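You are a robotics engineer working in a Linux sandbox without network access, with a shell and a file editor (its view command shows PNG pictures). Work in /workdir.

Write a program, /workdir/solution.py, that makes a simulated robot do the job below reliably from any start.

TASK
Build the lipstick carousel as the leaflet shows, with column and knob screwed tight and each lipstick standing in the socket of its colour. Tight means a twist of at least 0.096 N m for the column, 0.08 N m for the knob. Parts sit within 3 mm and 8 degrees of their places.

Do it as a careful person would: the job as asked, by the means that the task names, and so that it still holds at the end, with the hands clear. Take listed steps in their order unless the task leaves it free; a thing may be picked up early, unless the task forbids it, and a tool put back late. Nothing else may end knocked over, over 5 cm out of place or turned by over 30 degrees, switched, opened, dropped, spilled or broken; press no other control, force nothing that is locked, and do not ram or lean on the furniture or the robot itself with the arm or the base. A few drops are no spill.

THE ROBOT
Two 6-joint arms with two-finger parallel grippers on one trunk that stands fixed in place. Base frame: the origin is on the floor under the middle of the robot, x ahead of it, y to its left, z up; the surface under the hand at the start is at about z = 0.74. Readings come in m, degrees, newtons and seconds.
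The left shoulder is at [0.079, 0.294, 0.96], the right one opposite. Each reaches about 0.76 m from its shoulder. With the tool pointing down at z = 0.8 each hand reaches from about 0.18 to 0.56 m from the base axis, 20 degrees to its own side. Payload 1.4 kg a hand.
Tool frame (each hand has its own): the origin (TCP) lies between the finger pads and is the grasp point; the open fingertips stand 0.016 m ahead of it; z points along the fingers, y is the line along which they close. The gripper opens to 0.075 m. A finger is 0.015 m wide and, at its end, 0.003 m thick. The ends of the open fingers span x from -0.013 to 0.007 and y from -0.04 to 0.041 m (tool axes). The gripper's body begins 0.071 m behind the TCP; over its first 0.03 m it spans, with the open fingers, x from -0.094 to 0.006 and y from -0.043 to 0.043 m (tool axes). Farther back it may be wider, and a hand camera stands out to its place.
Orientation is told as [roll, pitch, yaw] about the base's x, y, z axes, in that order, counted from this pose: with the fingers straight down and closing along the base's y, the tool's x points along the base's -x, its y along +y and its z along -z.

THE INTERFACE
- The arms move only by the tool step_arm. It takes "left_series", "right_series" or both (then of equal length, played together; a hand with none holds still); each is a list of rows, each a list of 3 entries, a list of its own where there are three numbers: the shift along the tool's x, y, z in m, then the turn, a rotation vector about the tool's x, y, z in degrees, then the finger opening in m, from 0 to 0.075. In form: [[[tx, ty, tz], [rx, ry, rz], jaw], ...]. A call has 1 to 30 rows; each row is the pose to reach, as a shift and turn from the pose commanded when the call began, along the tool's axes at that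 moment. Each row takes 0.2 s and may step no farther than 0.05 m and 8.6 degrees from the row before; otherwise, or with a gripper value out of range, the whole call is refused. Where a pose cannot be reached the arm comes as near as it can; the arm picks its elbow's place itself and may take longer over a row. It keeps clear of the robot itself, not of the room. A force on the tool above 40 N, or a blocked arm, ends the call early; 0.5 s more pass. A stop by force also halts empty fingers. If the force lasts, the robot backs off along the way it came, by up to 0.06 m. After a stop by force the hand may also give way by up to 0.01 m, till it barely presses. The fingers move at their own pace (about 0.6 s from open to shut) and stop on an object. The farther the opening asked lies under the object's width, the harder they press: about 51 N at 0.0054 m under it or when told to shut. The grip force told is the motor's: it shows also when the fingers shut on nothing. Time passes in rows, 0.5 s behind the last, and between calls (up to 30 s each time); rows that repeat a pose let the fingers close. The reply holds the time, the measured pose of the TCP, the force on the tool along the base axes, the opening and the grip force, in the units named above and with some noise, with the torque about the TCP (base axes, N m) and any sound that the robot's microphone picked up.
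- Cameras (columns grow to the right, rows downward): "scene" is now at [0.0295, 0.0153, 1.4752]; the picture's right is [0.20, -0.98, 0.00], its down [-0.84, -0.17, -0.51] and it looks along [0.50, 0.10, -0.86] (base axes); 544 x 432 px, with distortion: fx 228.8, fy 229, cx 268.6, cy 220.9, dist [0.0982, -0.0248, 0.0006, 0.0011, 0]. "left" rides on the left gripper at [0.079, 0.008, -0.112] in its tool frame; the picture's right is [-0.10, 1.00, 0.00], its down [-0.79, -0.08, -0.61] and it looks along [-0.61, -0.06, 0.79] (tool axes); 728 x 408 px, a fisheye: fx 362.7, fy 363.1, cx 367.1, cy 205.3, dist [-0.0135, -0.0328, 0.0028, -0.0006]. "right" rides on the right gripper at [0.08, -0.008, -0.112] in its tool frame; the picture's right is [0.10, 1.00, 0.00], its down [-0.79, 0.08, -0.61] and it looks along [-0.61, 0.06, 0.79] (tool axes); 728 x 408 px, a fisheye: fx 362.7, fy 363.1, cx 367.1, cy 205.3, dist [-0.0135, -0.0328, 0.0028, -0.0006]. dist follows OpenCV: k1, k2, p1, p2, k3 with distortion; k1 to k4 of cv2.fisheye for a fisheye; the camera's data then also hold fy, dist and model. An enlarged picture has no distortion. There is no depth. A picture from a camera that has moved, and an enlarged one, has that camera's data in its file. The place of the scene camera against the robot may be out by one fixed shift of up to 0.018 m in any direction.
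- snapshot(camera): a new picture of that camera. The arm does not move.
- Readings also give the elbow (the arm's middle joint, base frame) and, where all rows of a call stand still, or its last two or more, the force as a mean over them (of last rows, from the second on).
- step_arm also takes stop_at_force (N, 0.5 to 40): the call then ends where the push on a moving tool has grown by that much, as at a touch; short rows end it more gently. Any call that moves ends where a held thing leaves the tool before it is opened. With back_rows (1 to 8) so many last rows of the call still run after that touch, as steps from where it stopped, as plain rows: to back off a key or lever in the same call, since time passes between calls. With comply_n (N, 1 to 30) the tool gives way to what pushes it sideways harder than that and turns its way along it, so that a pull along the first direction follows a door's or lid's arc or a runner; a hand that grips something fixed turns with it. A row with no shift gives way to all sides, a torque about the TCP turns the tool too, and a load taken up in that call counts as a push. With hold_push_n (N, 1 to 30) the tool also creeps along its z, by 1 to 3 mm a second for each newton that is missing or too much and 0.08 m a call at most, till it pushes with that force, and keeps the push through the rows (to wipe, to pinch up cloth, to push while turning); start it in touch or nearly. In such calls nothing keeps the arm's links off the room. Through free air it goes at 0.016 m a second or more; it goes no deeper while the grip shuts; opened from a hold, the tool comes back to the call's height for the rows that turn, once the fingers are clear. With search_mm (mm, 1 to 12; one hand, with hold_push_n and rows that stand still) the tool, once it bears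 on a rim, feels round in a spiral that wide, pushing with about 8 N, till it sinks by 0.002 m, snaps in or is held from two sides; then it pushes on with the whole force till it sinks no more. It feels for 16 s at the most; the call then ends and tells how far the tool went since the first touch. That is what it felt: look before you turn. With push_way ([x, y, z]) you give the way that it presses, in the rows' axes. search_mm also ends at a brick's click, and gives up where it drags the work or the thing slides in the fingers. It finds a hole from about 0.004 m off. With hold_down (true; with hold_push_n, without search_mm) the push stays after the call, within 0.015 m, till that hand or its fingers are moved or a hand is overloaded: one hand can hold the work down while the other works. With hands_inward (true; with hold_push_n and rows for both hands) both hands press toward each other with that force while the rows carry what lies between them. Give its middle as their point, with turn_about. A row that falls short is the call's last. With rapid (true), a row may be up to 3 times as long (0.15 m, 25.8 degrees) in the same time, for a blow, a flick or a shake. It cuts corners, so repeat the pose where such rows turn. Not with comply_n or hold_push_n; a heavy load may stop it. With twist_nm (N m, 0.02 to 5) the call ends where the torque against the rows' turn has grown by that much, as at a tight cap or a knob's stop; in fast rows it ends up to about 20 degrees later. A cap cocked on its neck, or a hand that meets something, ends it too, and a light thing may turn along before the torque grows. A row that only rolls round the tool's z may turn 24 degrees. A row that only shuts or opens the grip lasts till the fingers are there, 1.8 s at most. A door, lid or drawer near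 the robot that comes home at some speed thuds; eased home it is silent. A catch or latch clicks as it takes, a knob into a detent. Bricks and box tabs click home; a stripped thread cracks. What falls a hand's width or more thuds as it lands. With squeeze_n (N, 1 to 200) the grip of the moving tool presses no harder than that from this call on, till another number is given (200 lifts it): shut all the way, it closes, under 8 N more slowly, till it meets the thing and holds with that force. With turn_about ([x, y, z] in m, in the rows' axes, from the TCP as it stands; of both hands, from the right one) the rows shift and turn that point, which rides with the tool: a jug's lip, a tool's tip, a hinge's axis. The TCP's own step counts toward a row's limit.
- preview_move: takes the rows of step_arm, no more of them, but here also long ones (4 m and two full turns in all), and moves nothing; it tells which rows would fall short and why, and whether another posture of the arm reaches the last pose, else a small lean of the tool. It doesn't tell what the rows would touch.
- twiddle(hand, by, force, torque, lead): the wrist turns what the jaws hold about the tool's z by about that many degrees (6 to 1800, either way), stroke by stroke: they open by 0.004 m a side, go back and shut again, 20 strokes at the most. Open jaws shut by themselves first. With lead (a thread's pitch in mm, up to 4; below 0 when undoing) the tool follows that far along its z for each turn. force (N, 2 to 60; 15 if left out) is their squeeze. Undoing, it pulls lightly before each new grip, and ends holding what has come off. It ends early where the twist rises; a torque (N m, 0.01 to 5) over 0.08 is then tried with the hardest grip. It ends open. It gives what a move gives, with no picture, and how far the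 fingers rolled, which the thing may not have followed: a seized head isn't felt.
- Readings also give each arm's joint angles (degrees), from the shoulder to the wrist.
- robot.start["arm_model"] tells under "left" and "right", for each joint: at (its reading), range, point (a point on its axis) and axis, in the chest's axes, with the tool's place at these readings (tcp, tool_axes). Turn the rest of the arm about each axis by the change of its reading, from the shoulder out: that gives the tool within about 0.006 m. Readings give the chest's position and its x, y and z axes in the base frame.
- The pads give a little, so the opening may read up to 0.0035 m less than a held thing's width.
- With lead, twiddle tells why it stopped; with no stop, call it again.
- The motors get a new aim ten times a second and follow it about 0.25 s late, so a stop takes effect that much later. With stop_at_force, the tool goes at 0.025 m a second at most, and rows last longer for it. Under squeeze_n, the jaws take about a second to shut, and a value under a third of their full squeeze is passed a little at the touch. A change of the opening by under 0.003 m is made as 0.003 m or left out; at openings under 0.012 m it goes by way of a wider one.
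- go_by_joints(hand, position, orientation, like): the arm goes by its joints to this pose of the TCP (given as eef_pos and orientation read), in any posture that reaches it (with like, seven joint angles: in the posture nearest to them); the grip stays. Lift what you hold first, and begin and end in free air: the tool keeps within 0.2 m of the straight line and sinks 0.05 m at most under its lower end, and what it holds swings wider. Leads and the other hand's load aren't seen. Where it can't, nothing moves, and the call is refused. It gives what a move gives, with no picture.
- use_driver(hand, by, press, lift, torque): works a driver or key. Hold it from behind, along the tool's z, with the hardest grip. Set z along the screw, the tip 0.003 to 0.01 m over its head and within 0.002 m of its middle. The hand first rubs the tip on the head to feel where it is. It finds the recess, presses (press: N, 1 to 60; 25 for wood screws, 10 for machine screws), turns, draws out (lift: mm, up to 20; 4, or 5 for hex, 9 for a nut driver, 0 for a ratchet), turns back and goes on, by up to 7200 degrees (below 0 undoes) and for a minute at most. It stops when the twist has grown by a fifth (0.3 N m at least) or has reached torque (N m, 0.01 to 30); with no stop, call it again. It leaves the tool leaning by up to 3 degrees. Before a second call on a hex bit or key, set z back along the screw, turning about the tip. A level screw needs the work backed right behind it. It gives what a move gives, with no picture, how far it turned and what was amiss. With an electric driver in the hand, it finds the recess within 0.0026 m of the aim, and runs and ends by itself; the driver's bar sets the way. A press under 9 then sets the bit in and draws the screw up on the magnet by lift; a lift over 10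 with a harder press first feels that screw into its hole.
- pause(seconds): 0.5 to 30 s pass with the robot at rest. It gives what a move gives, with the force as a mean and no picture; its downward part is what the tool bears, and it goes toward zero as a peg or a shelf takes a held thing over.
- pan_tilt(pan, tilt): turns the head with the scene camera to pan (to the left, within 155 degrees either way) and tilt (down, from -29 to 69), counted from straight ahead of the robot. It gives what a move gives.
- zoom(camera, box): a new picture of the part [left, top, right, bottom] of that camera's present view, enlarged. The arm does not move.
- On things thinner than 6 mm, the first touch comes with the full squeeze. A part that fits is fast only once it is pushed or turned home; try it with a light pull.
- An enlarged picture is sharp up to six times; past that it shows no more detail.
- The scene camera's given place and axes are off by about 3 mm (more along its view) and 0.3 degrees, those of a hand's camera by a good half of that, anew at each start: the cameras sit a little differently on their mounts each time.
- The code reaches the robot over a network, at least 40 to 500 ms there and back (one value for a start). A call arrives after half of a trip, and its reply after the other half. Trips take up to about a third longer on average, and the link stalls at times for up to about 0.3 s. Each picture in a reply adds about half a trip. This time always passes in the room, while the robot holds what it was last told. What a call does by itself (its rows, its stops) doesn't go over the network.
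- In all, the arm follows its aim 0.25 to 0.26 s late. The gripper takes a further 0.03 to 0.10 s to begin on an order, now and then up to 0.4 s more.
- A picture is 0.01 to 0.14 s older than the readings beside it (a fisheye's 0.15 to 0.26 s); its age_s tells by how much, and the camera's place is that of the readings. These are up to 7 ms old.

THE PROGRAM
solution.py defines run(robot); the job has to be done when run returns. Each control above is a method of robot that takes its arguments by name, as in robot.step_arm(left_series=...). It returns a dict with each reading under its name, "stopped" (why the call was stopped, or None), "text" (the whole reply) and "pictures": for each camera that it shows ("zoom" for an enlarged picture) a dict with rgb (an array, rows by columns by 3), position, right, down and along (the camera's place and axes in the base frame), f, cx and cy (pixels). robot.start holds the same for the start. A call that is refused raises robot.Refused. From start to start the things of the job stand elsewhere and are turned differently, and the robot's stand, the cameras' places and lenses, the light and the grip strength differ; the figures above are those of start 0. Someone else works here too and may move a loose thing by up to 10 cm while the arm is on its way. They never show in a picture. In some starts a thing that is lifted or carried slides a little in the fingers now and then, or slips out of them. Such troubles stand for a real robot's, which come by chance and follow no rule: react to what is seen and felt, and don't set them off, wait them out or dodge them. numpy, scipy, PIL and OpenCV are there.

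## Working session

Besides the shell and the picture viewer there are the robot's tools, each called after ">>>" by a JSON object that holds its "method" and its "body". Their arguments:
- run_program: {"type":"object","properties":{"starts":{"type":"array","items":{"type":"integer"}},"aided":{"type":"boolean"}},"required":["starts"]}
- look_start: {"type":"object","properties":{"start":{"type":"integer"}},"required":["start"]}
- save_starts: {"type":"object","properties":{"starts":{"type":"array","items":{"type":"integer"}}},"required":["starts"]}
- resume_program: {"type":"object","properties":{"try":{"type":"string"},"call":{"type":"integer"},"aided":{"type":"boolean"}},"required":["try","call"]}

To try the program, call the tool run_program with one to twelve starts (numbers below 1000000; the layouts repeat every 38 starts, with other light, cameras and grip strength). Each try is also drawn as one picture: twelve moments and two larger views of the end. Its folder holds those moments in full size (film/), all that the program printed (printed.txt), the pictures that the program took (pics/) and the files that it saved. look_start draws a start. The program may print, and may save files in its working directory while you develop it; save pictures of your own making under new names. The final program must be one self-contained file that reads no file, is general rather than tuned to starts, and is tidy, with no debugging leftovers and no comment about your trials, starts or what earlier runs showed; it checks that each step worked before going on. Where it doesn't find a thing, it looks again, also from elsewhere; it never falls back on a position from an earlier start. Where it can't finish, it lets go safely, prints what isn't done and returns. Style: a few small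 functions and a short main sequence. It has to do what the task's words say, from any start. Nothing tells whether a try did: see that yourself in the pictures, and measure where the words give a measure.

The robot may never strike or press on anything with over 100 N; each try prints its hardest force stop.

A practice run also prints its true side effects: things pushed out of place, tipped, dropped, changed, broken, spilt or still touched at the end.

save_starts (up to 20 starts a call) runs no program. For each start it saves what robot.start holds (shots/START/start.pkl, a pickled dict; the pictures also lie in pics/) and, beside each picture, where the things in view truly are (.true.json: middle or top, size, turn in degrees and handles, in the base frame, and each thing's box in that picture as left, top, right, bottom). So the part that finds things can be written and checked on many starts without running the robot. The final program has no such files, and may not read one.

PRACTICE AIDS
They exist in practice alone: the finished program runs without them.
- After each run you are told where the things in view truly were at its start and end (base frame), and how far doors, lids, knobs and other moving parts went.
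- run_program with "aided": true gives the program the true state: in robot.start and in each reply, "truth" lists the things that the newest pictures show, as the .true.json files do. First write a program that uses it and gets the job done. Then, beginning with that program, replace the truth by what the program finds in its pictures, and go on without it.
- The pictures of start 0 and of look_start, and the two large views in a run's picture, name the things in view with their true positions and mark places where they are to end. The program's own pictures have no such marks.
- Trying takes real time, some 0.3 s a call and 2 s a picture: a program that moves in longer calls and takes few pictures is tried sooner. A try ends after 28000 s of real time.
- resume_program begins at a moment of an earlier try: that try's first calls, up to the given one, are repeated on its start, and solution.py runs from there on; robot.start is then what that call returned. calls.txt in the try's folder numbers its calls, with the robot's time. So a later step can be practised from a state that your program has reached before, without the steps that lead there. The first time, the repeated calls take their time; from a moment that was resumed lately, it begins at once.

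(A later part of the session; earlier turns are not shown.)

View /workdir/view/a.png

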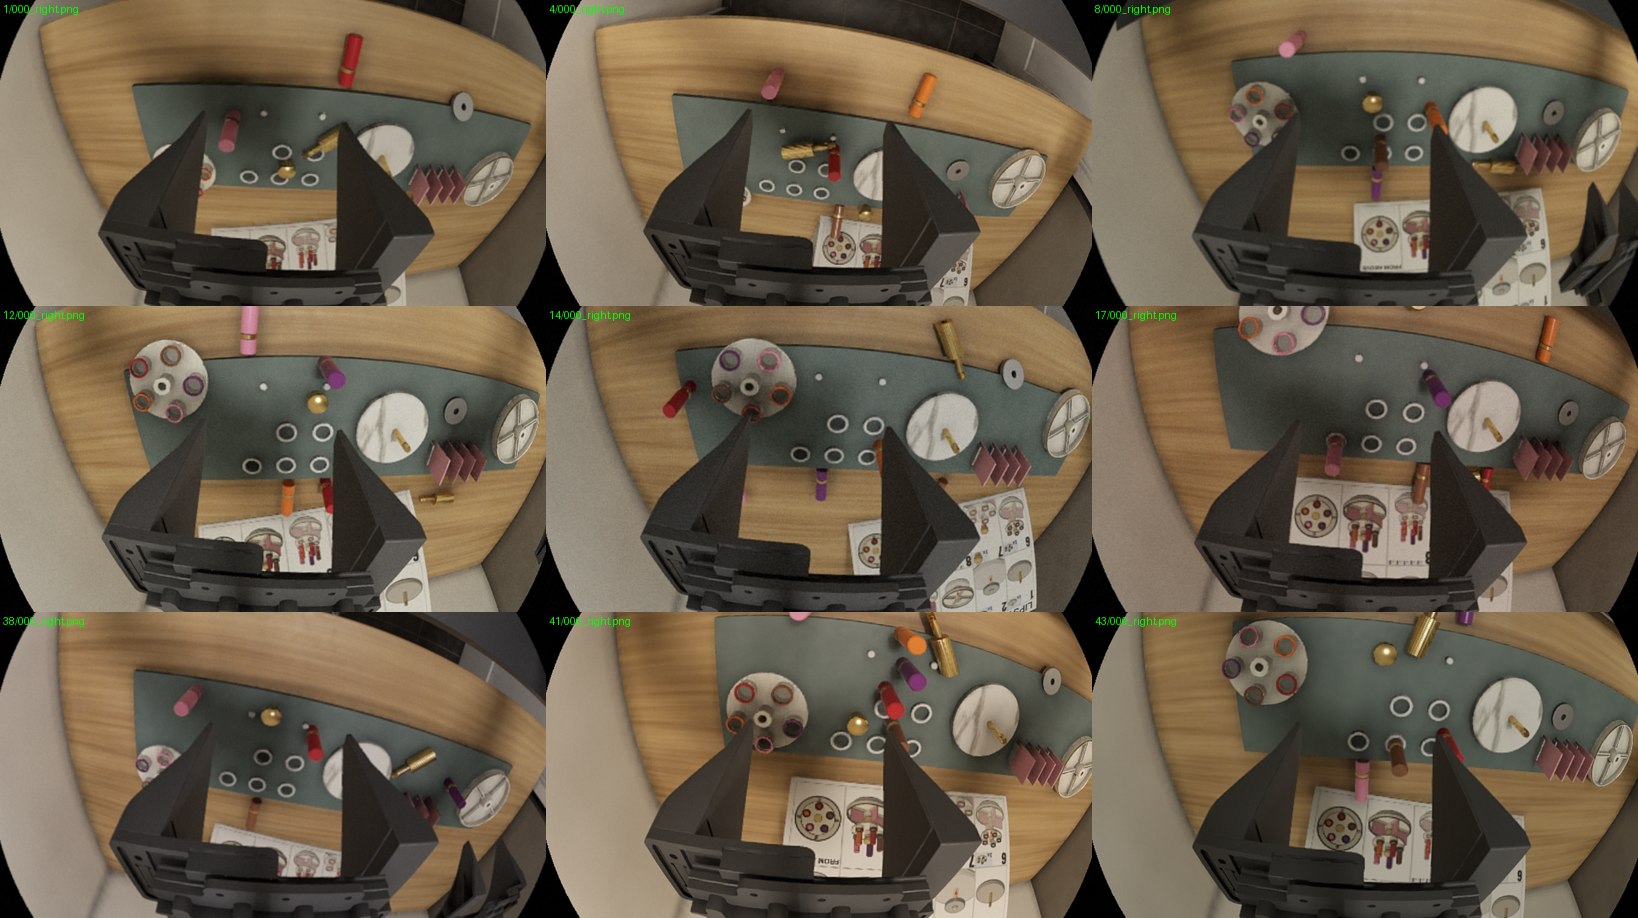

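```bash
cd /workdir; ls; wc -l src/* tools/*; cat src/10_geometry.py src/20_shapes.py src/25_parts.py
```

```text
pics
runs
shots
solution.py
src
start0
tools
view
    104 src/10_geometry.py
    108 src/20_shapes.py
     27 src/25_parts.py
    238 src/30_vision.py
     24 src/40_gripper.py
      0 tools/__pycache__
     75 tools/ba.py
     10 tools/build.py
     46 tools/cam.py
    509 tools/core.py
     21 tools/dev.py
     18 tools/drive.py
     31 tools/kin.py
     14 tools/mont.py
   1225 total
"""Builds the lipstick carousel: ring, lower tier, dividers, column, upper tier, knob, lipsticks.

All places are 4x4 poses in the board's frame: the origin is where the post's axis meets the
board's top, x points away from the robot, z up. Lengths are in metres, angles in radians.
"""
import cv2
import numpy as np
from scipy import ndimage
from scipy.spatial.transform import Rotation

MM = 0.001
DEG = np.pi / 180
X, Y, Z = np.eye(3)
inv = np.linalg.inv
norm = np.linalg.norm


# ---------------------------------------------------------------- poses

def unit(v):
    return v / (norm(v, axis=-1, keepdims=True) + 1e-12)


def pose(turn=(0, 0, 0), at=(0, 0, 0)):
    """Poses from rotation vectors and places; stacks are allowed."""
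    turn, at = np.broadcast_arrays(np.asarray(turn, float), np.asarray(at, float))
    T = np.tile(np.eye(4), turn.shape[:-1] + (1, 1))
    T[..., :3, :3] = Rotation.from_rotvec(turn.reshape(-1, 3).copy()).as_matrix().reshape(turn.shape + (3,))
    T[..., :3, 3] = at
    return T


def shift(x=0.0, y=0.0, z=0.0):
    return pose(at=np.stack(np.broadcast_arrays(x, y, z), -1))


def spin(axis, angle):
    return pose(np.multiply.outer(angle, axis))


def frame(z, at, x=X):
    """The pose at a place with this z axis and its x axis as near to the given one as may be."""
    z = unit(np.asarray(z, float))
    y = np.cross(z, x)
    y = unit(y if norm(y) > 1e-3 else np.cross(z, Y + Z / 2))
    T = pose(at=at)
    T[:3, :3] = np.column_stack([np.cross(y, z), y, z])
    return T


def carry(T, points):
    """Points moved by a pose, or by each pose of a stack."""
    points = np.asarray(points, float)
    at = T[..., :3, 3] if points.ndim == 1 else T[..., None, :3, 3]
    return points @ np.swapaxes(T[..., :3, :3], -1, -2) + at


def nudge(T, twist):
    """A pose turned about its own origin by twist[:3] and shifted by twist[3:], in outer axes."""
    twist = np.asarray(twist, float)
    out = pose(twist[..., :3]) @ T
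    out[..., :3, 3] = T[..., :3, 3] + twist[..., 3:]
    return out


def gap(A, B):
    """The twist that nudges A onto B."""
    turn = Rotation.from_matrix(B[:3, :3] @ A[:3, :3].T).as_rotvec()
    return np.r_[turn, B[:3, 3] - A[:3, 3]]


def spread(turn, move, axes=np.eye(3)):
    """The covariance of a twist, from standard deviations about and along the given axes."""
    both = np.kron(np.eye(2), axes)
    return both @ np.diag(np.r_[np.ones(3) * turn, np.ones(3) * move] ** 2) @ both.T


def repivot(offset):
    """Maps a twist about one point to the same motion told about a point this much farther on."""
    A = np.eye(6)
    A[3:, :3] = np.cross(offset, np.eye(3))
    return A


def angle_between(a, b):
    return np.arccos(np.clip(unit(a) @ unit(b), -1, 1))


def wrap(angle, period=2 * np.pi):
    return (angle + period / 2) % period - period / 2


def grid(*axes):
    """All combinations of the given values, one in each row."""
    return np.stack(np.meshgrid(*axes, indexing="ij"), -1).reshape(-1, len(axes))


def circle(count):
    turn = np.arange(count) * 2 * np.pi / count
    return np.column_stack([np.cos(turn), np.sin(turn), 0 * turn])


class Trouble(Exception):
    """A step did not work out."""
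# ---------------------------------------------------------------- shapes

class Shape:
    """A rigid thing: solids for clearance and hiding, and the edges by which pictures show it.

    The methods that build it take millimetres. Each edge names the colour on its inner side.
    """

    def __init__(self):
        self.tubes, self.boxes = np.zeros((0, 6)), np.zeros((0, 6))
        self.rims, self.flanks, self.lines = [], [], []

    def tube(self, outer, low, high, inner=None, at=(0, 0)):
        inner = -outer if inner is None else inner
        row = [*at, (outer + inner) / 2, (outer - inner) / 2, (high + low) / 2, (high - low) / 2]
        self.tubes = np.vstack([self.tubes, np.array(row) * MM])
        return self

    def box(self, low, high):
        low, high = np.minimum(low, high) * MM, np.maximum(low, high) * MM
        self.boxes = np.vstack([self.boxes, np.r_[high + low, high - low] / 2])
        return self

    def rim(self, radius, height, colour, at=(0, 0), outline=False):
        """A level circle. With a radius below 0 it rims a hole; outline keeps only the far side
        (1) or the near side (-1)."""
        self.rims.append((np.r_[at, height] * MM, radius * MM, colour, outline))
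        return self

    def flank(self, start, end, radius, colour, side=None):
        """The two sides of a round bar as the eye sees them, or only the one toward side."""
        self.flanks.append((np.array(start) * MM, np.array(end) * MM, radius * MM, colour, side))
        return self

    def line(self, start, end, out, colour):
        self.lines.append((np.array(start) * MM, np.array(end) * MM, np.array(out, float), colour))
        return self

    def bar(self, radius, low, high, colour, bevel=0.8):
        """An upright round bar with its whole outline."""
        self.tube(radius, low, high).flank((0, 0, low + 2), (0, 0, high - 2), radius, colour)
        return self.rim(radius, low + bevel, colour, outline=-1).rim(radius, high - bevel, colour, outline=1)

    def distance(self, points):
        """How far points in the shape's own frame lie outside it."""
        p = points.astype(np.float32)[..., None, :]
        best = np.full(points.shape[:-1], 9.0, np.float32)
        if len(self.tubes):
            x, y, middle, wall, level, height = self.tubes.T.astype(np.float32)
            a = np.abs(np.hypot(p[..., 0] - x, p[..., 1] - y) - middle) - wall
            b = np.abs(p[..., 2] - level) - height
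            best = np.where((a > 0) & (b > 0), np.hypot(a, b), np.maximum(a, b)).min(-1)
        if len(self.boxes):
            boxes = self.boxes.astype(np.float32)
            a, b, c = (np.abs(p[..., i] - boxes[:, i]) - boxes[:, i + 3] for i in range(3))
            out = np.sqrt(np.maximum(a, 0) ** 2 + np.maximum(b, 0) ** 2 + np.maximum(c, 0) ** 2)
            best = np.minimum(best, (out + np.minimum(np.maximum(np.maximum(a, b), c), 0)).min(-1))
        return best

    def edges(self, eye, pitch):
        """Points on the edges, about pitch apart, with directions along and out, and colours."""
        found = []

        def stretch(start, end, out, colour):
            count = int(np.clip(norm(end - start) / pitch, 3, 110))
            points = start + np.outer((np.arange(count) + 0.5) / count, end - start)
            found.append((points, np.tile(unit(end - start), (count, 1)), np.tile(out, (count, 1)), colour))

        for middle, radius, colour, outline in self.rims:
            out = circle(int(np.clip(2 * np.pi * abs(radius) / pitch, 12, 140)))
            if outline:
                facing = ((eye - middle - radius * out) * out).sum(1) > 0
                out = out[facing == (outline * (eye[2] - middle[2]) < 0)]
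            found.append((middle + abs(radius) * out, np.cross(Z, out), np.sign(radius) * out, colour))
        for start, end, radius, colour, side in self.flanks:
            along = unit(end - start)
            toward = eye - start - ((eye - start) @ along) * along
            cos = radius / max(norm(toward), radius)
            if cos < 1:
                for sign in (-1, 1):
                    out = cos * unit(toward) + sign * np.sqrt(1 - cos ** 2) * np.cross(along, unit(toward))
                    if side is None or min(out @ np.transpose(side)) > 0:
                        stretch(start + radius * out, end + radius * out, out, colour)
        for line in self.lines:
            stretch(*line)
        colours = np.concatenate([np.full(len(edge[0]), edge[3], object) for edge in found])
        return *(np.vstack([edge[i] for edge in found]) for i in range(3)), colours


def clearance(points, things):
    """The distance from points to the nearest of things, a list of (shape, pose)."""
    best = np.full(points.shape[:-1], 9.0, np.float32)
    for shape, T in things:
        best = np.minimum(best, shape.distance((points - T[:3, 3]) @ T[:3, :3]))
    return best


def in_sight(eye, points, things):
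    """Which of the points the eye can see past things."""
    way = unit(eye - points)
    seen, gone = np.ones(len(points), bool), np.full(len(points), 1.5 * MM)
    active = np.arange(len(points))
    for _ in range(30):
        free = clearance(points[active] + gone[active, None] * way[active], things)
        seen[active[free < 0]] = False
        gone[active] += np.maximum(free, 0.7 * MM + gone[active] / 12)
        active = active[(free >= 0) & (gone[active] < 0.12)]
    return seen
# ---------------------------------------------------------------- the kit, in millimetres

TABLE = -12 * MM
HOLDERS = [(66, -108), (66, -160), (66, -212), (8, -108), (8, -160)]
PEGS = [(-62, -108), (-62, -190)]
RACK = [(48, 88), (48, 118), (48, 148), (48, 178)]


def make_board():
    """The board with all that is fixed to it: foot, post, holders, pegs and rack."""
    s = Shape().box((-100, -390, -12), (100, 390, 0))
    for sign in (-1, 1):
        for level, way in ((-3, Z), (-9, -Z)):
            s.flank((sign * 97, -385, level), (sign * 97, 385, level), 3, "board", [sign * X, way])
            s.flank((-95, sign * 387, level), (95, sign * 387, level), 3, "board", [sign * Y, way])
    s.tube(60, 0, 9.5).tube(57, 0, 12).rim(60, 9.5, "bright").tube(5, 12, 66)
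    for at in HOLDERS:
        s.tube(15, 0, 7, 11, at).rim(15, 7, "bright", at).rim(-11, 7, "bright", at)
    for at in PEGS:
        s.tube(4.5, 0, 7, at=at).rim(4.5, 7, "bright", at)
    for x, y in RACK:
        for sign in (-1, 1):
            s.box((x - 20, y + sign * 2, 0), (x + 20, y + sign * 5, 12))
    return s


BOARD = make_board()wc: tools/__pycache__: Is a directory
```

```bash
cd /workdir; cat src/30_vision.py src/40_gripper.py; cat /tmp/t7.py; cat tools/dev.py tools/build.py tools/kin.py tools/drive.py tools/cam.py
```

```text
# ---------------------------------------------------------------- pictures

WOOD = np.array([0.22, 0.40])
# Each colour is a patch in the plane of log(red / green) and log(green / blue): the two ends
# of its middle line and its half width.
COLOURS = {
    "wood": ((0.21, 0.38), (0.28, 0.50), 0.06),
    "board": ((-0.08, 0.06), (-0.04, 0.12), 0.05),
    "white": ((0.05, 0.10), (0.10, 0.20), 0.05),
}


class View:
    """A picture with its lens and its place. The robot's own parts are masked out."""

    def __init__(self, picture, place, cast=(0, 0)):
        self.lens = {key: value for key, value in picture.items() if key != "rgb"}
        self.rgb, self.place, self.cast = picture["rgb"], place, np.asarray(cast, np.float32)
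        self.masked = np.zeros(self.rgb.shape[:2], np.uint8)
        self.fence = None
        self.maps = {}
        if picture.get("model") == "fisheye":
            cv2.circle(self.masked, (int(picture["cx"]), int(picture["cy"])), int(picture["f"] * 1.48),
                       1, int(picture["f"]))

    def project(self, points):
        x, y, z = np.moveaxis((points - self.place[:3, 3]) @ self.place[:3, :3], -1, 0)
        lens, k = self.lens, self.lens.get("dist")
        if lens.get("model") == "fisheye":
            r = np.hypot(x, y) + 1e-9
            t = np.minimum(np.arctan2(r, z), 1.3)
            scale = t * np.polyval([*k[::-1], 1], t * t) / r
            a, b = x * scale, y * scale
        else:
            a, b = x / np.maximum(z, 1e-3), y / np.maximum(z, 1e-3)
            if k is not None:
                r2 = np.minimum(a * a + b * b, 3.5)
                scale = np.polyval([k[4], k[1], k[0], 1], r2)
                a, b = (a * scale + 2 * k[2] * a * b + k[3] * (r2 + 2 * a * a),
                        b * scale + 2 * k[3] * a * b + k[2] * (r2 + 2 * b * b))
        return np.stack([lens["f"] * a + lens["cx"], lens.get("fy", lens["f"]) * b + lens["cy"]], -1)

    def pick(self, image, pixels, outside=0, how=cv2.INTER_LINEAR):
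        """The values of an image of this view's size at any array of pixel places."""
        flat = np.clip(pixels.reshape(-1, 2), -9, 9999).astype(np.float32)
        rows = np.pad(flat, ((0, 512 - len(flat) % 512), (0, 0))).reshape(-1, 512, 2)
        values = cv2.remap(image, rows, None, how, borderValue=outside)
        return values.reshape(-1, *image.shape[2:])[:len(flat)].reshape(pixels.shape[:-1] + image.shape[2:])

    def mask(self, outlines, margin):
        """Masks the convex hull of each set of points, widened by margin pixels."""
        for points in outlines:
            hull = cv2.convexHull(np.clip(self.project(points), -9999, 9999).round().astype(np.int32))
            cv2.fillConvexPoly(self.masked, hull, 1)
            cv2.polylines(self.masked, [hull], True, 1, 2 * margin + 1)

    def shows(self, points, pixels=None):
        """Which points are in the picture and not behind the robot."""
        pixels = self.project(points) if pixels is None else pixels
        state = self.pick(self.masked, pixels, 2, cv2.INTER_NEAREST)
        if self.fence is None:
            return state == 0
        return state <= (points @ self.fence[:3] > self.fence[3])

    def pixel_size(self, point):
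        return norm(point - self.place[:3, 3]) / self.lens["f"]

    def tint(self, rgb):
        log = np.log(np.maximum(rgb, 0) + 4, dtype=np.float32)
        return log[..., :2] - log[..., 1:] - self.cast

    def likeness(self, colour):
        """For each pixel, how well it has this colour, from 0 to 1."""
        if "tint" not in self.maps:
            self.maps["tint"] = self.tint(cv2.GaussianBlur(self.rgb.astype(np.float32), (0, 0), 1.0))
        if colour not in self.maps:
            self.maps[colour] = likeness(self.maps["tint"], colour)
        return self.maps[colour]


def likeness(tint, colour):
    start, end, width = (np.array(value, np.float32) for value in COLOURS[colour])
    share = np.clip((tint - start) @ (end - start) / ((end - start) ** 2).sum(), 0, 1)
    off = ((tint - start - share[..., None] * (end - start)) ** 2).sum(-1) / width ** 2
    return 1 / (1 + off ** 2)


def colour_cast(picture):
    """How far a camera's colours are off, judged by the wooden table."""
    tint = View(picture, None).tint(cv2.blur(picture["rgb"], (5, 5)).astype(np.float32))
    tint = tint[picture["rgb"].mean(2) > 60] - WOOD
    cast = np.zeros(2)
    for reach in (0.14, 0.08, 0.05):
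        near = norm(tint - cast, axis=1) < reach
        cast = np.median(tint[near], 0) if near.sum() > 500 else cast
    return cast


def find_edges(view, points, along, out, colours, reach):
    """Seeks each edge across its line, within reach pixels.

    Returns the unit normals, the pixels found and which of them are plain enough to use.
    """
    pixels = view.project(points)
    tangent = unit(view.project(points + along * 1e-4) - pixels)
    normal = tangent[:, ::-1] * [1, -1]
    normal *= np.sign(((view.project(points + out * 1e-4) - pixels) * normal).sum(1))[:, None]
    stride = max(0.5, reach / 10)
    steps = np.arange(-reach - 5 * stride, reach + 5.01 * stride, stride)
    places = pixels[:, None] + steps[:, None] * normal[:, None]
    image = view.rgb.astype(np.float32)
    rgb = sum(view.pick(image, places + k * tangent[:, None], how=cv2.INTER_CUBIC) for k in (-1, 0, 1)) / 3
    rgb = ndimage.gaussian_filter1d(rgb, 1.0, axis=1)
    fall = (rgb[:, 3:-5] - rgb[:, 5:-3]) / (rgb.mean((1, 2))[:, None, None] + 15)
    tint = view.tint(rgb)
    strength, trust = norm(fall, axis=2) / 1.7, np.ones(fall.shape[:2])
    for colour in set(colours):
        rows = colours == colour
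        if colour in ("bright", "dark"):
            strength[rows] = fall[rows].mean(2) * (1 if colour == "bright" else -1)
        elif colour == "board":
            strength[rows] = fall[rows] @ [-2.5, 1.5, 1.0]
        else:
            match = likeness(tint[rows], colour)
            trust[rows] = 0.1 + 0.9 * match[:, :-8] * (1 - 0.7 * match[:, 8:])
    steps, rows = steps[4:-4], np.arange(len(points))
    peak = (strength[:, 1:-1] >= strength[:, :-2]) & (strength[:, 1:-1] >= strength[:, 2:])
    score = (np.sqrt(np.maximum(strength, 0)) * trust * np.exp(-0.5 * (steps / reach) ** 2))[:, 1:-1] * peak
    best = score.argmax(1) + 1
    before, top, after = (strength[rows, best + k] for k in (-1, 0, 1))
    offset = steps[best] + stride * np.clip((before - after) / np.minimum(2 * (before + after - 2 * top), -1e-9), -1, 1)
    found = pixels + offset[:, None] * normal
    plain = (score.max(1) > 0.04) & (top > 0.025) & view.shows(points, found)
    return normal, found, plain


class Fit:
    """The pose that lays a shape's edges on those in the views, near a guess with a covariance.

    share is the part of the edges in sight that the pictures bear out, count their number, and
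    info what they tell about a twist of the pose.
    """

    def __init__(self, shape, guess, doubt, views, hiders=(), reach=6 * MM, start=None):
        self.shape, self.pose = shape, guess if start is None else start
        for step in (1, 0.6, 0.35, 0.2, 0.1, 0):
            if step in (1, 0.2):
                edges = [self.edges_in(view, hiders) for view in views]
            matches = [self.match(view, *edge, reach * step) for view, edge in zip(views, edges)]
            for _ in range(3):
                self.info, pull, self.count = map(sum, zip(*(self.weigh(*match) for match in matches)))
                self.doubt = inv(self.info + inv(doubt))
                self.pose = nudge(self.pose, self.doubt @ (pull - np.linalg.solve(doubt, gap(guess, self.pose))))
        self.total = sum(len(edge[0]) for edge in edges)
        self.share = self.count / max(self.total, 8)

    def edges_in(self, view, hiders):
        T, eye = self.pose, view.place[:3, 3]
        size = norm(T[:3, 3] - eye) / view.lens["f"]
        points, along, out, colours = self.shape.edges(carry(inv(T), eye), np.clip(5 * size, 1.2 * MM, 4 * MM))
        keep = view.shows(carry(T, points))
        keep[keep] = in_sight(eye, carry(T, (points + 0.5 * MM * out)[keep]), [(self.shape, T), *hiders])
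        return points[keep], along[keep], out[keep], colours[keep]

    def match(self, view, points, along, out, colours, reach):
        if not len(points):
            return view, points, np.zeros((0, 2)), np.zeros((0, 2)), 1.0, 1.0
        there, turn = carry(self.pose, points), self.pose[:3, :3].T
        size = np.median(norm(there - view.place[:3, 3], axis=1)) / view.lens["f"]
        noise = np.hypot(0.3, 0.12 * MM / size)
        reach = np.clip(reach / size, 5 * noise, 40)
        normal, found, plain = find_edges(view, there, along @ turn, out @ turn, colours, reach)
        return view, points[plain], normal[plain], found[plain], noise, max(1.3 * noise, reach / 5)

    def weigh(self, view, points, normal, found, noise, slack):
        there = carry(self.pose, points)
        pixels = view.project(there)
        miss = ((found - pixels) * normal).sum(1)
        slope = np.stack([((view.project(there + 1e-5 * e) - pixels) * normal).sum(1) / 1e-5 for e in (X, Y, Z)], 1)
        jacobian = np.hstack([np.cross(there - self.pose[:3, 3], slope), slope])
        weight = 1 / (1 + (miss / slack) ** 2) / slack ** 2 / (2 + len(points) / 60)
        return (jacobian.T * weight) @ jacobian, (jacobian.T * weight) @ miss, (np.abs(miss) < 2.2 * noise).sum()


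def climb(score, guess, doubt, rounds=8, count=300):
    """The pose near a guess that scores best, by drawing from a narrowing cloud of poses."""
    random, middle, cloud = np.random.default_rng(0), np.zeros(6), doubt
    for _ in range(rounds):
        twists = random.multivariate_normal(middle, cloud, count, method="cholesky")
        far = (twists @ inv(doubt) * twists).sum(1)
        best = twists[np.argsort(0.002 * far - score(nudge(guess, twists)))[:count // 10]]
        cloud = 0.3 * cloud + 0.7 * (best - middle).T @ (best - middle) / len(best)
        middle = best.mean(0)
    return nudge(guess, middle)


def agreement(view, patches, poses):
    """How well, at each pose, the view has the colour of each patch (points, colour, weight)."""
    total = 0
    for points, colour, weight in patches:
        there = carry(poses, points)
        pixels = view.project(there)
        seen = view.shows(there, pixels)
        match = view.pick(view.likeness(colour), pixels)
        total = total + weight * ((match - 0.4) * seen).sum(-1)
    return total


def board_patches():
    """Points on and round the board with the colours that they should have."""
    flat = grid(np.arange(-152, 153, 16), np.arange(-442, 443, 26), [0]) * MM
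    on = (np.abs(flat[:, 0]) < 0.1) & (np.abs(flat[:, 1]) < 0.39)
    top = np.vstack([flat[on], 66 * MM * circle(30)])
    top = top[BOARD.distance(top + 6 * MM * Z) > 5 * MM]
    foot = np.vstack([radius * MM * circle(radius // 2) for radius in (25, 42, 54)]) + 12 * MM * Z
    holders = np.vstack([13 * MM * circle(8) + np.r_[at, 7] * MM for at in HOLDERS])
    return [(top, "board", 1), (flat[~on] + TABLE * Z, "wood", 1), (foot, "white", 2), (holders, "white", 1)]


def locate_camera(view, doubt, hiders=()):
    """Corrects a view's place by the board that it shows. doubt is about the camera's own place.

    Returns what the picture told about that place, or None if it did not show the board well.
    """
    to_board = repivot(-view.place[:3, 3])
    doubt = to_board @ doubt @ to_board.T
    looseness = np.sqrt(np.trace(doubt[3:, 3:]))
    starts = [np.eye(4)]
    if looseness > 5 * MM:
        patches = board_patches()
        starts = [climb(lambda poses: agreement(view, patches, poses) / 300, np.eye(4), doubt, 10)]
    fits = [Fit(BOARD, np.eye(4), doubt, [view], hiders, np.clip(2 * looseness, 3 * MM, 6 * MM), start)
            for start in starts]
    best = max(fits, key=lambda fit: fit.count)
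    if best.share < 0.45 or best.count < 30:
        return None
    view.place = inv(best.pose) @ view.place
    return to_board.T @ best.info @ to_board
# ---------------------------------------------------------------- the gripper's shape

OPEN = 75 * MM
TIP = 16 * MM
# A finger in slices, in millimetres: the tool's z, its x from and to, and its thickness.
FINGER = np.array([(16, -6, 6, 3), (-12, -32, 6, 8), (-43, -58, 6, 19.5), (-62, -94, 6, 27), (-80, -94, 6, 29)])


def gripper_outlines(opening):
    """Sets of points in the tool's frame whose convex hulls cover the gripper."""
    outlines = [grid([-94, -40, 8], np.linspace(-45, 45, 7), [-64, -95]) * MM]
    for side in (-1, 1):
        rings = [grid([low, high], [0, thick], [z]) * MM for z, low, high, thick in FINGER]
        rings = [(ring + opening / 2 * Y) * [1, side, 1] for ring in rings]
        outlines += [np.vstack([a, (a + b) / 2, b]) for a, b in zip(rings, rings[1:])]
    return outlines


def hand_view(picture, tool, mount, opening, cast):
    """The view of a hand's camera, with the gripper masked out."""
    view = View(picture, tool @ mount, cast)
    view.mask([carry(tool, points) for points in gripper_outlines(opening)], int(2 + picture["f"] / 150))
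    view.fence = np.r_[tool[:3, 0], tool[:3, 0] @ tool[:3, 3] + 7 * MM]
    return view
from dev import *
out={}
for run,st in (('005_start16',16),('005_start10',10),('006_start16',16)):
    L=pickle.load(open(f'/workdir/runs/{run}/log.pkl','rb')); Bi=inv(cam.board(st)); res=[]; ims=[]
    for k,e in enumerate(L['log']):
        h=e['h']; tool=Bi@readpose(e['r'],h); M=inv(tool)@Bi@cam.campose(e['pic'])
        v=hand_view(e['pic'],tool,M,0.075,colour_cast(L['start']['pictures'][h])); A=repivot((v.place-tool)[:3,3]); t=time.process_time()
        P0=v.place; info=locate_camera(v,A@spread(3*DEG,7*MM)@A.T)
        e['place']=v.place; e['info']=info; res.append('-' if info is None else 'ok')
        if k in (2,5,40,47) and st==10:
            im=draw(v,[(BOARD,np.eye(4))]); im[v.masked>0,2]=120; ims.append(im)
    print(run,time.process_time()-t,' '.join(res)); pickle.dump(L,open(f'/workdir/runs/{run}/log4.pkl','wb'))
    if ims: sheet(ims,2)
import sys; sys.path.insert(0,'/workdir/tools')
import pickle, json, time, glob
from core import *
import core
import cam
np.set_printoptions(linewidth=200,suppress=True,precision=2)
R0=np.diag([-1.,1,-1])
def readpose(r,h):
    T=pose(at=r[h+'_eef_pos']); T[:3,:3]=Rotation.from_euler('xyz',r[h+'_orientation'],degrees=True).as_matrix()@R0; return T
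def draw(view,things,sc=1,im=None,hiders=(),col=(0,255,0),gamma=0.7):
    if im is None:
        im=cv2.resize((255*(view.rgb/255.)**gamma).astype(np.uint8),None,fx=sc,fy=sc,interpolation=cv2.INTER_CUBIC)
    for shape,T in things:
        f=Fit.__new__(Fit); f.shape=shape; f.pose=T
        P=f.edges_in(view,hiders)[0]
        for u in view.project(carry(T,P)): cv2.circle(im,tuple(np.round(((u+0.5)*sc-0.5)*16).astype(int).tolist()),12,col,-1,cv2.LINE_AA,4)
    return im
def sheet(ims,cols,out='/workdir/view/a.png'):
    h=max(i.shape[0] for i in ims); w=max(i.shape[1] for i in ims); rows=-(-len(ims)//cols); M=np.zeros((rows*h,cols*w,3),np.uint8)
    for k,i in enumerate(ims): M[k//cols*h:k//cols*h+i.shape[0],k%cols*w:k%cols*w+i.shape[1]]=i
    cv2.imwrite(out,M[:,:,::-1])
import glob,sys,os
os.chdir('/workdir')
parts=[open(f).read().strip('\n') for f in sorted(glob.glob('src/[0-9]*.py'))]
code='\n\n\n'.join(parts)+'\n'
open('tools/core.py','w').write(code)
compile(code,'core.py','exec')
if len(sys.argv)>1:
    if sys.argv[1]=='final': open('solution.py','w').write(code)
    else: open('solution.py','w').write(code+'\n\n'+open(sys.argv[1]).read())
print(len(code.splitlines()),'lines')
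import numpy as np
from scipy.spatial.transform import Rotation as Rot
R0=np.diag([-1.,1,-1])
J=[0,1,3,4,5,6]
def mat(R=np.eye(3),p=(0,0,0)):
    T=np.eye(4); T[:3,:3]=R; T[:3,3]=p; return T
def rv(v): return Rot.from_rotvec(v).as_matrix()
def pose(r,h): return mat(Rot.from_euler('xyz',r[h+'_orientation'],degrees=True).as_matrix()@R0, r[h+'_eef_pos'])
def tool(p,rpy): return mat(Rot.from_euler('xyz',rpy,degrees=True).as_matrix()@R0,p)
class Kin:
    def __init__(s,start,h):
        m=start['arm_model'][h]
        s.q0=np.radians(m['at'])[J]; s.lim=np.radians(m['range'])[J]
        s.pt=np.array(m['point'])[J]+[0,0,0.96]; s.ax=np.array(m['axis'])[J]; s.ax/=np.linalg.norm(s.ax,axis=1,keepdims=True)
        s.T0=mat(Rot.from_matrix(np.array(m['tool_axes']).T).as_matrix(),np.array(m['tcp'])+[0,0,0.96])
    def chain(s,q):
        T=np.eye(4); P=[];A=[]
        for i in range(6):
            P.append(T[:3,:3]@s.pt[i]+T[:3,3]); A.append(T[:3,:3]@s.ax[i])
            R=rv(s.ax[i]*(q[i]-s.q0[i])); T=T@mat(R,s.pt[i]-R@s.pt[i])
        return T@s.T0,np.array(P),np.array(A)
    def ik(s,T,q):
        q=q.copy()
        for _ in range(60):
            F,P,A=s.chain(q)
            e=np.r_[T[:3,3]-F[:3,3],0.3*Rot.from_matrix(T[:3,:3]@F[:3,:3].T).as_rotvec()]
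            if np.linalg.norm(e)<1e-6: break
            Jm=np.c_[np.cross(A,F[:3,3]-P),0.3*A].T
            d=np.linalg.solve(Jm.T@Jm+1e-5*np.eye(6),Jm.T@e); d*=min(1,0.4/np.abs(d).max())
            q=np.clip(q+d,s.lim[:,0],s.lim[:,1])
        return q,np.linalg.norm(e)
import numpy as np
from kin import *
class Hand:
    verbose=False
    def __init__(s,robot,h):
        s.robot=robot; s.h=h; s.r=robot.start; s.cmd=pose(s.r,h); s.jaw=0.075; s.kin=Kin(robot.start,h)
    def q(s): return np.radians(s.r[s.h+'_joint angles'])[J]
    def now(s): return pose(s.r,s.h)
    def go(s,T,jaw=None,hold=1,step=0.04,**kw):
        if jaw is not None: s.jaw=jaw
        D=np.linalg.inv(s.cmd)@T; w=np.degrees(Rot.from_matrix(D[:3,:3]).as_rotvec())
        n=max(1,int(np.ceil(max(np.linalg.norm(D[:3,3])/step,np.linalg.norm(w)/8))))
        rows=[[(D[:3,3]*min(k,n)/n).tolist(),(w*min(k,n)/n).tolist(),s.jaw] for k in range(1,n+1+hold)]
        s.r=s.robot.step_arm(**{s.h+'_series':rows},**kw); s.cmd=T
        E=np.linalg.inv(T)@s.now()
        extra=[k for k in s.r if ' ' in k and not any(k.endswith(x) for x in ('angles','mean force','z of','position','axes','tilt'))]
        if s.verbose: print(s.h,'t',s.r['clock'],'err mm',np.round((s.now()-T)[:3,3]*1000,1),'deg',np.round(np.degrees(Rot.from_matrix(E[:3,:3]).as_rotvec()),2),'F',s.r[s.h+'_force'],'w',s.r[s.h+'_gripper_width'],s.r['stopped'],extra)
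        return s.r
import numpy as np, json, pickle, cv2
from scipy.spatial.transform import Rotation as Rot
def load(path):
    p=json.load(open(path.replace('.png','.json'))); p['rgb']=cv2.imread(path)[:,:,::-1].copy(); return p
def campose(p):
    T=np.eye(4); R=np.array([p['right'],p['down'],p['along']],float).T
    T[:3,:3]=Rot.from_matrix(R).as_matrix(); T[:3,3]=p['position']; return T
def proj(p,X,T=None):
    T=campose(p) if T is None else T
    c=(np.asarray(X,float)-T[:3,3])@T[:3,:3]
    x,y,z=c[...,0],c[...,1],c[...,2]
    m=p.get('model')
    if m=='fisheye':
        r=np.hypot(x,y)+1e-12; t=np.arctan2(r,z); k=p['dist']
        s=t*(1+k[0]*t**2+k[1]*t**4+k[2]*t**6+k[3]*t**8)/r; a,b=x*s,y*s
    else:
        a,b=x/z,y/z
        if m=='radial':
            k1,k2,p1,p2,k3=p['dist']; r2=a*a+b*b; s=1+k1*r2+k2*r2**2+k3*r2**3
            a,b=a*s+2*p1*a*b+p2*(r2+2*a*a), b*s+p1*(r2+2*b*b)+2*p2*a*b
    return np.stack([p['f']*a+p['cx'],p.get('fy',p['f'])*b+p['cy']],-1)
def ray(p,uv,T=None):
    T=campose(p) if T is None else T
    uv=np.asarray(uv,float).reshape(-1,1,2); K=np.array([[p['f'],0,p['cx']],[0,p.get('fy',p['f']),p['cy']],[0,0,1]])
    m=p.get('model')
    if m=='fisheye': n=cv2.fisheye.undistortPoints(uv,K,np.array(p['dist'],float))
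    else: n=cv2.undistortPoints(uv,K,np.array(p.get('dist',[0,0,0,0,0]),float))
    d=np.c_[n.reshape(-1,2),np.ones(len(n))]@T[:3,:3].T
    return d/np.linalg.norm(d,axis=1,keepdims=True)
def onplane(p,uv,z,T=None):
    T=campose(p) if T is None else T
    d=ray(p,uv,T); return T[:3,3]+d*((z-T[2,3])/d[:,2:3])
def truth(i):
    T={}
    for c in ('scene','left','right'):
        for o in json.load(open(f'/workdir/shots/{i}/pics/000_{c}.true.json'))['things']: T[(o['name'],tuple(o['centre']))]=o
    return list(T.values())
def board(i):
    o=[o for o in truth(i) if o['name']=='carousel foot'][0]
    B=np.eye(4); B[:3,:3]=Rot.from_euler('z',o['yaw']+90,degrees=True).as_matrix(); B[:2,3]=o['centre'][:2]; B[2,3]=0.752
    return B
def ortho(p,T,z,xr,yr,res):
    xs=np.arange(xr[1],xr[0],-res); ys=np.arange(yr[1],yr[0],-res)
    X=np.stack(np.broadcast_arrays(xs[:,None],ys[None,:],z),-1)
    uv=proj(p,X,T).astype(np.float32)
    return cv2.remap(p['rgb'],uv[...,0],uv[...,1],cv2.INTER_CUBIC)
```

```bash
cd /workdir; python3 tools/build.py; export PYTHONPATH=$PYTHONPATH:/workdir/tools; time python3 /tmp/t7.py
```

```text
509 lines
005_start16 0.17295166999999978 ok ok ok ok ok - - - - - ok ok - ok ok ok ok ok ok ok ok - ok ok ok ok ok ok - - ok ok - ok ok ok - ok ok ok ok ok ok ok ok ok - ok ok ok ok - - - ok ok ok ok - ok ok ok - ok - ok ok -
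005_start10 0.1834661300000029 ok - ok ok ok ok ok ok ok ok ok ok ok ok ok ok ok ok ok ok ok ok ok - ok ok ok ok ok ok ok - ok - ok - ok ok ok - ok ok ok ok ok ok - - ok - - - - - ok ok ok ok ok ok ok ok ok ok ok ok ok ok
006_start16 0.17745002000000198 - - - - - - - ok - ok ok - - - - ok ok - -
real	0m31.649s
user	0m32.194s
sys	0m1.954s
```

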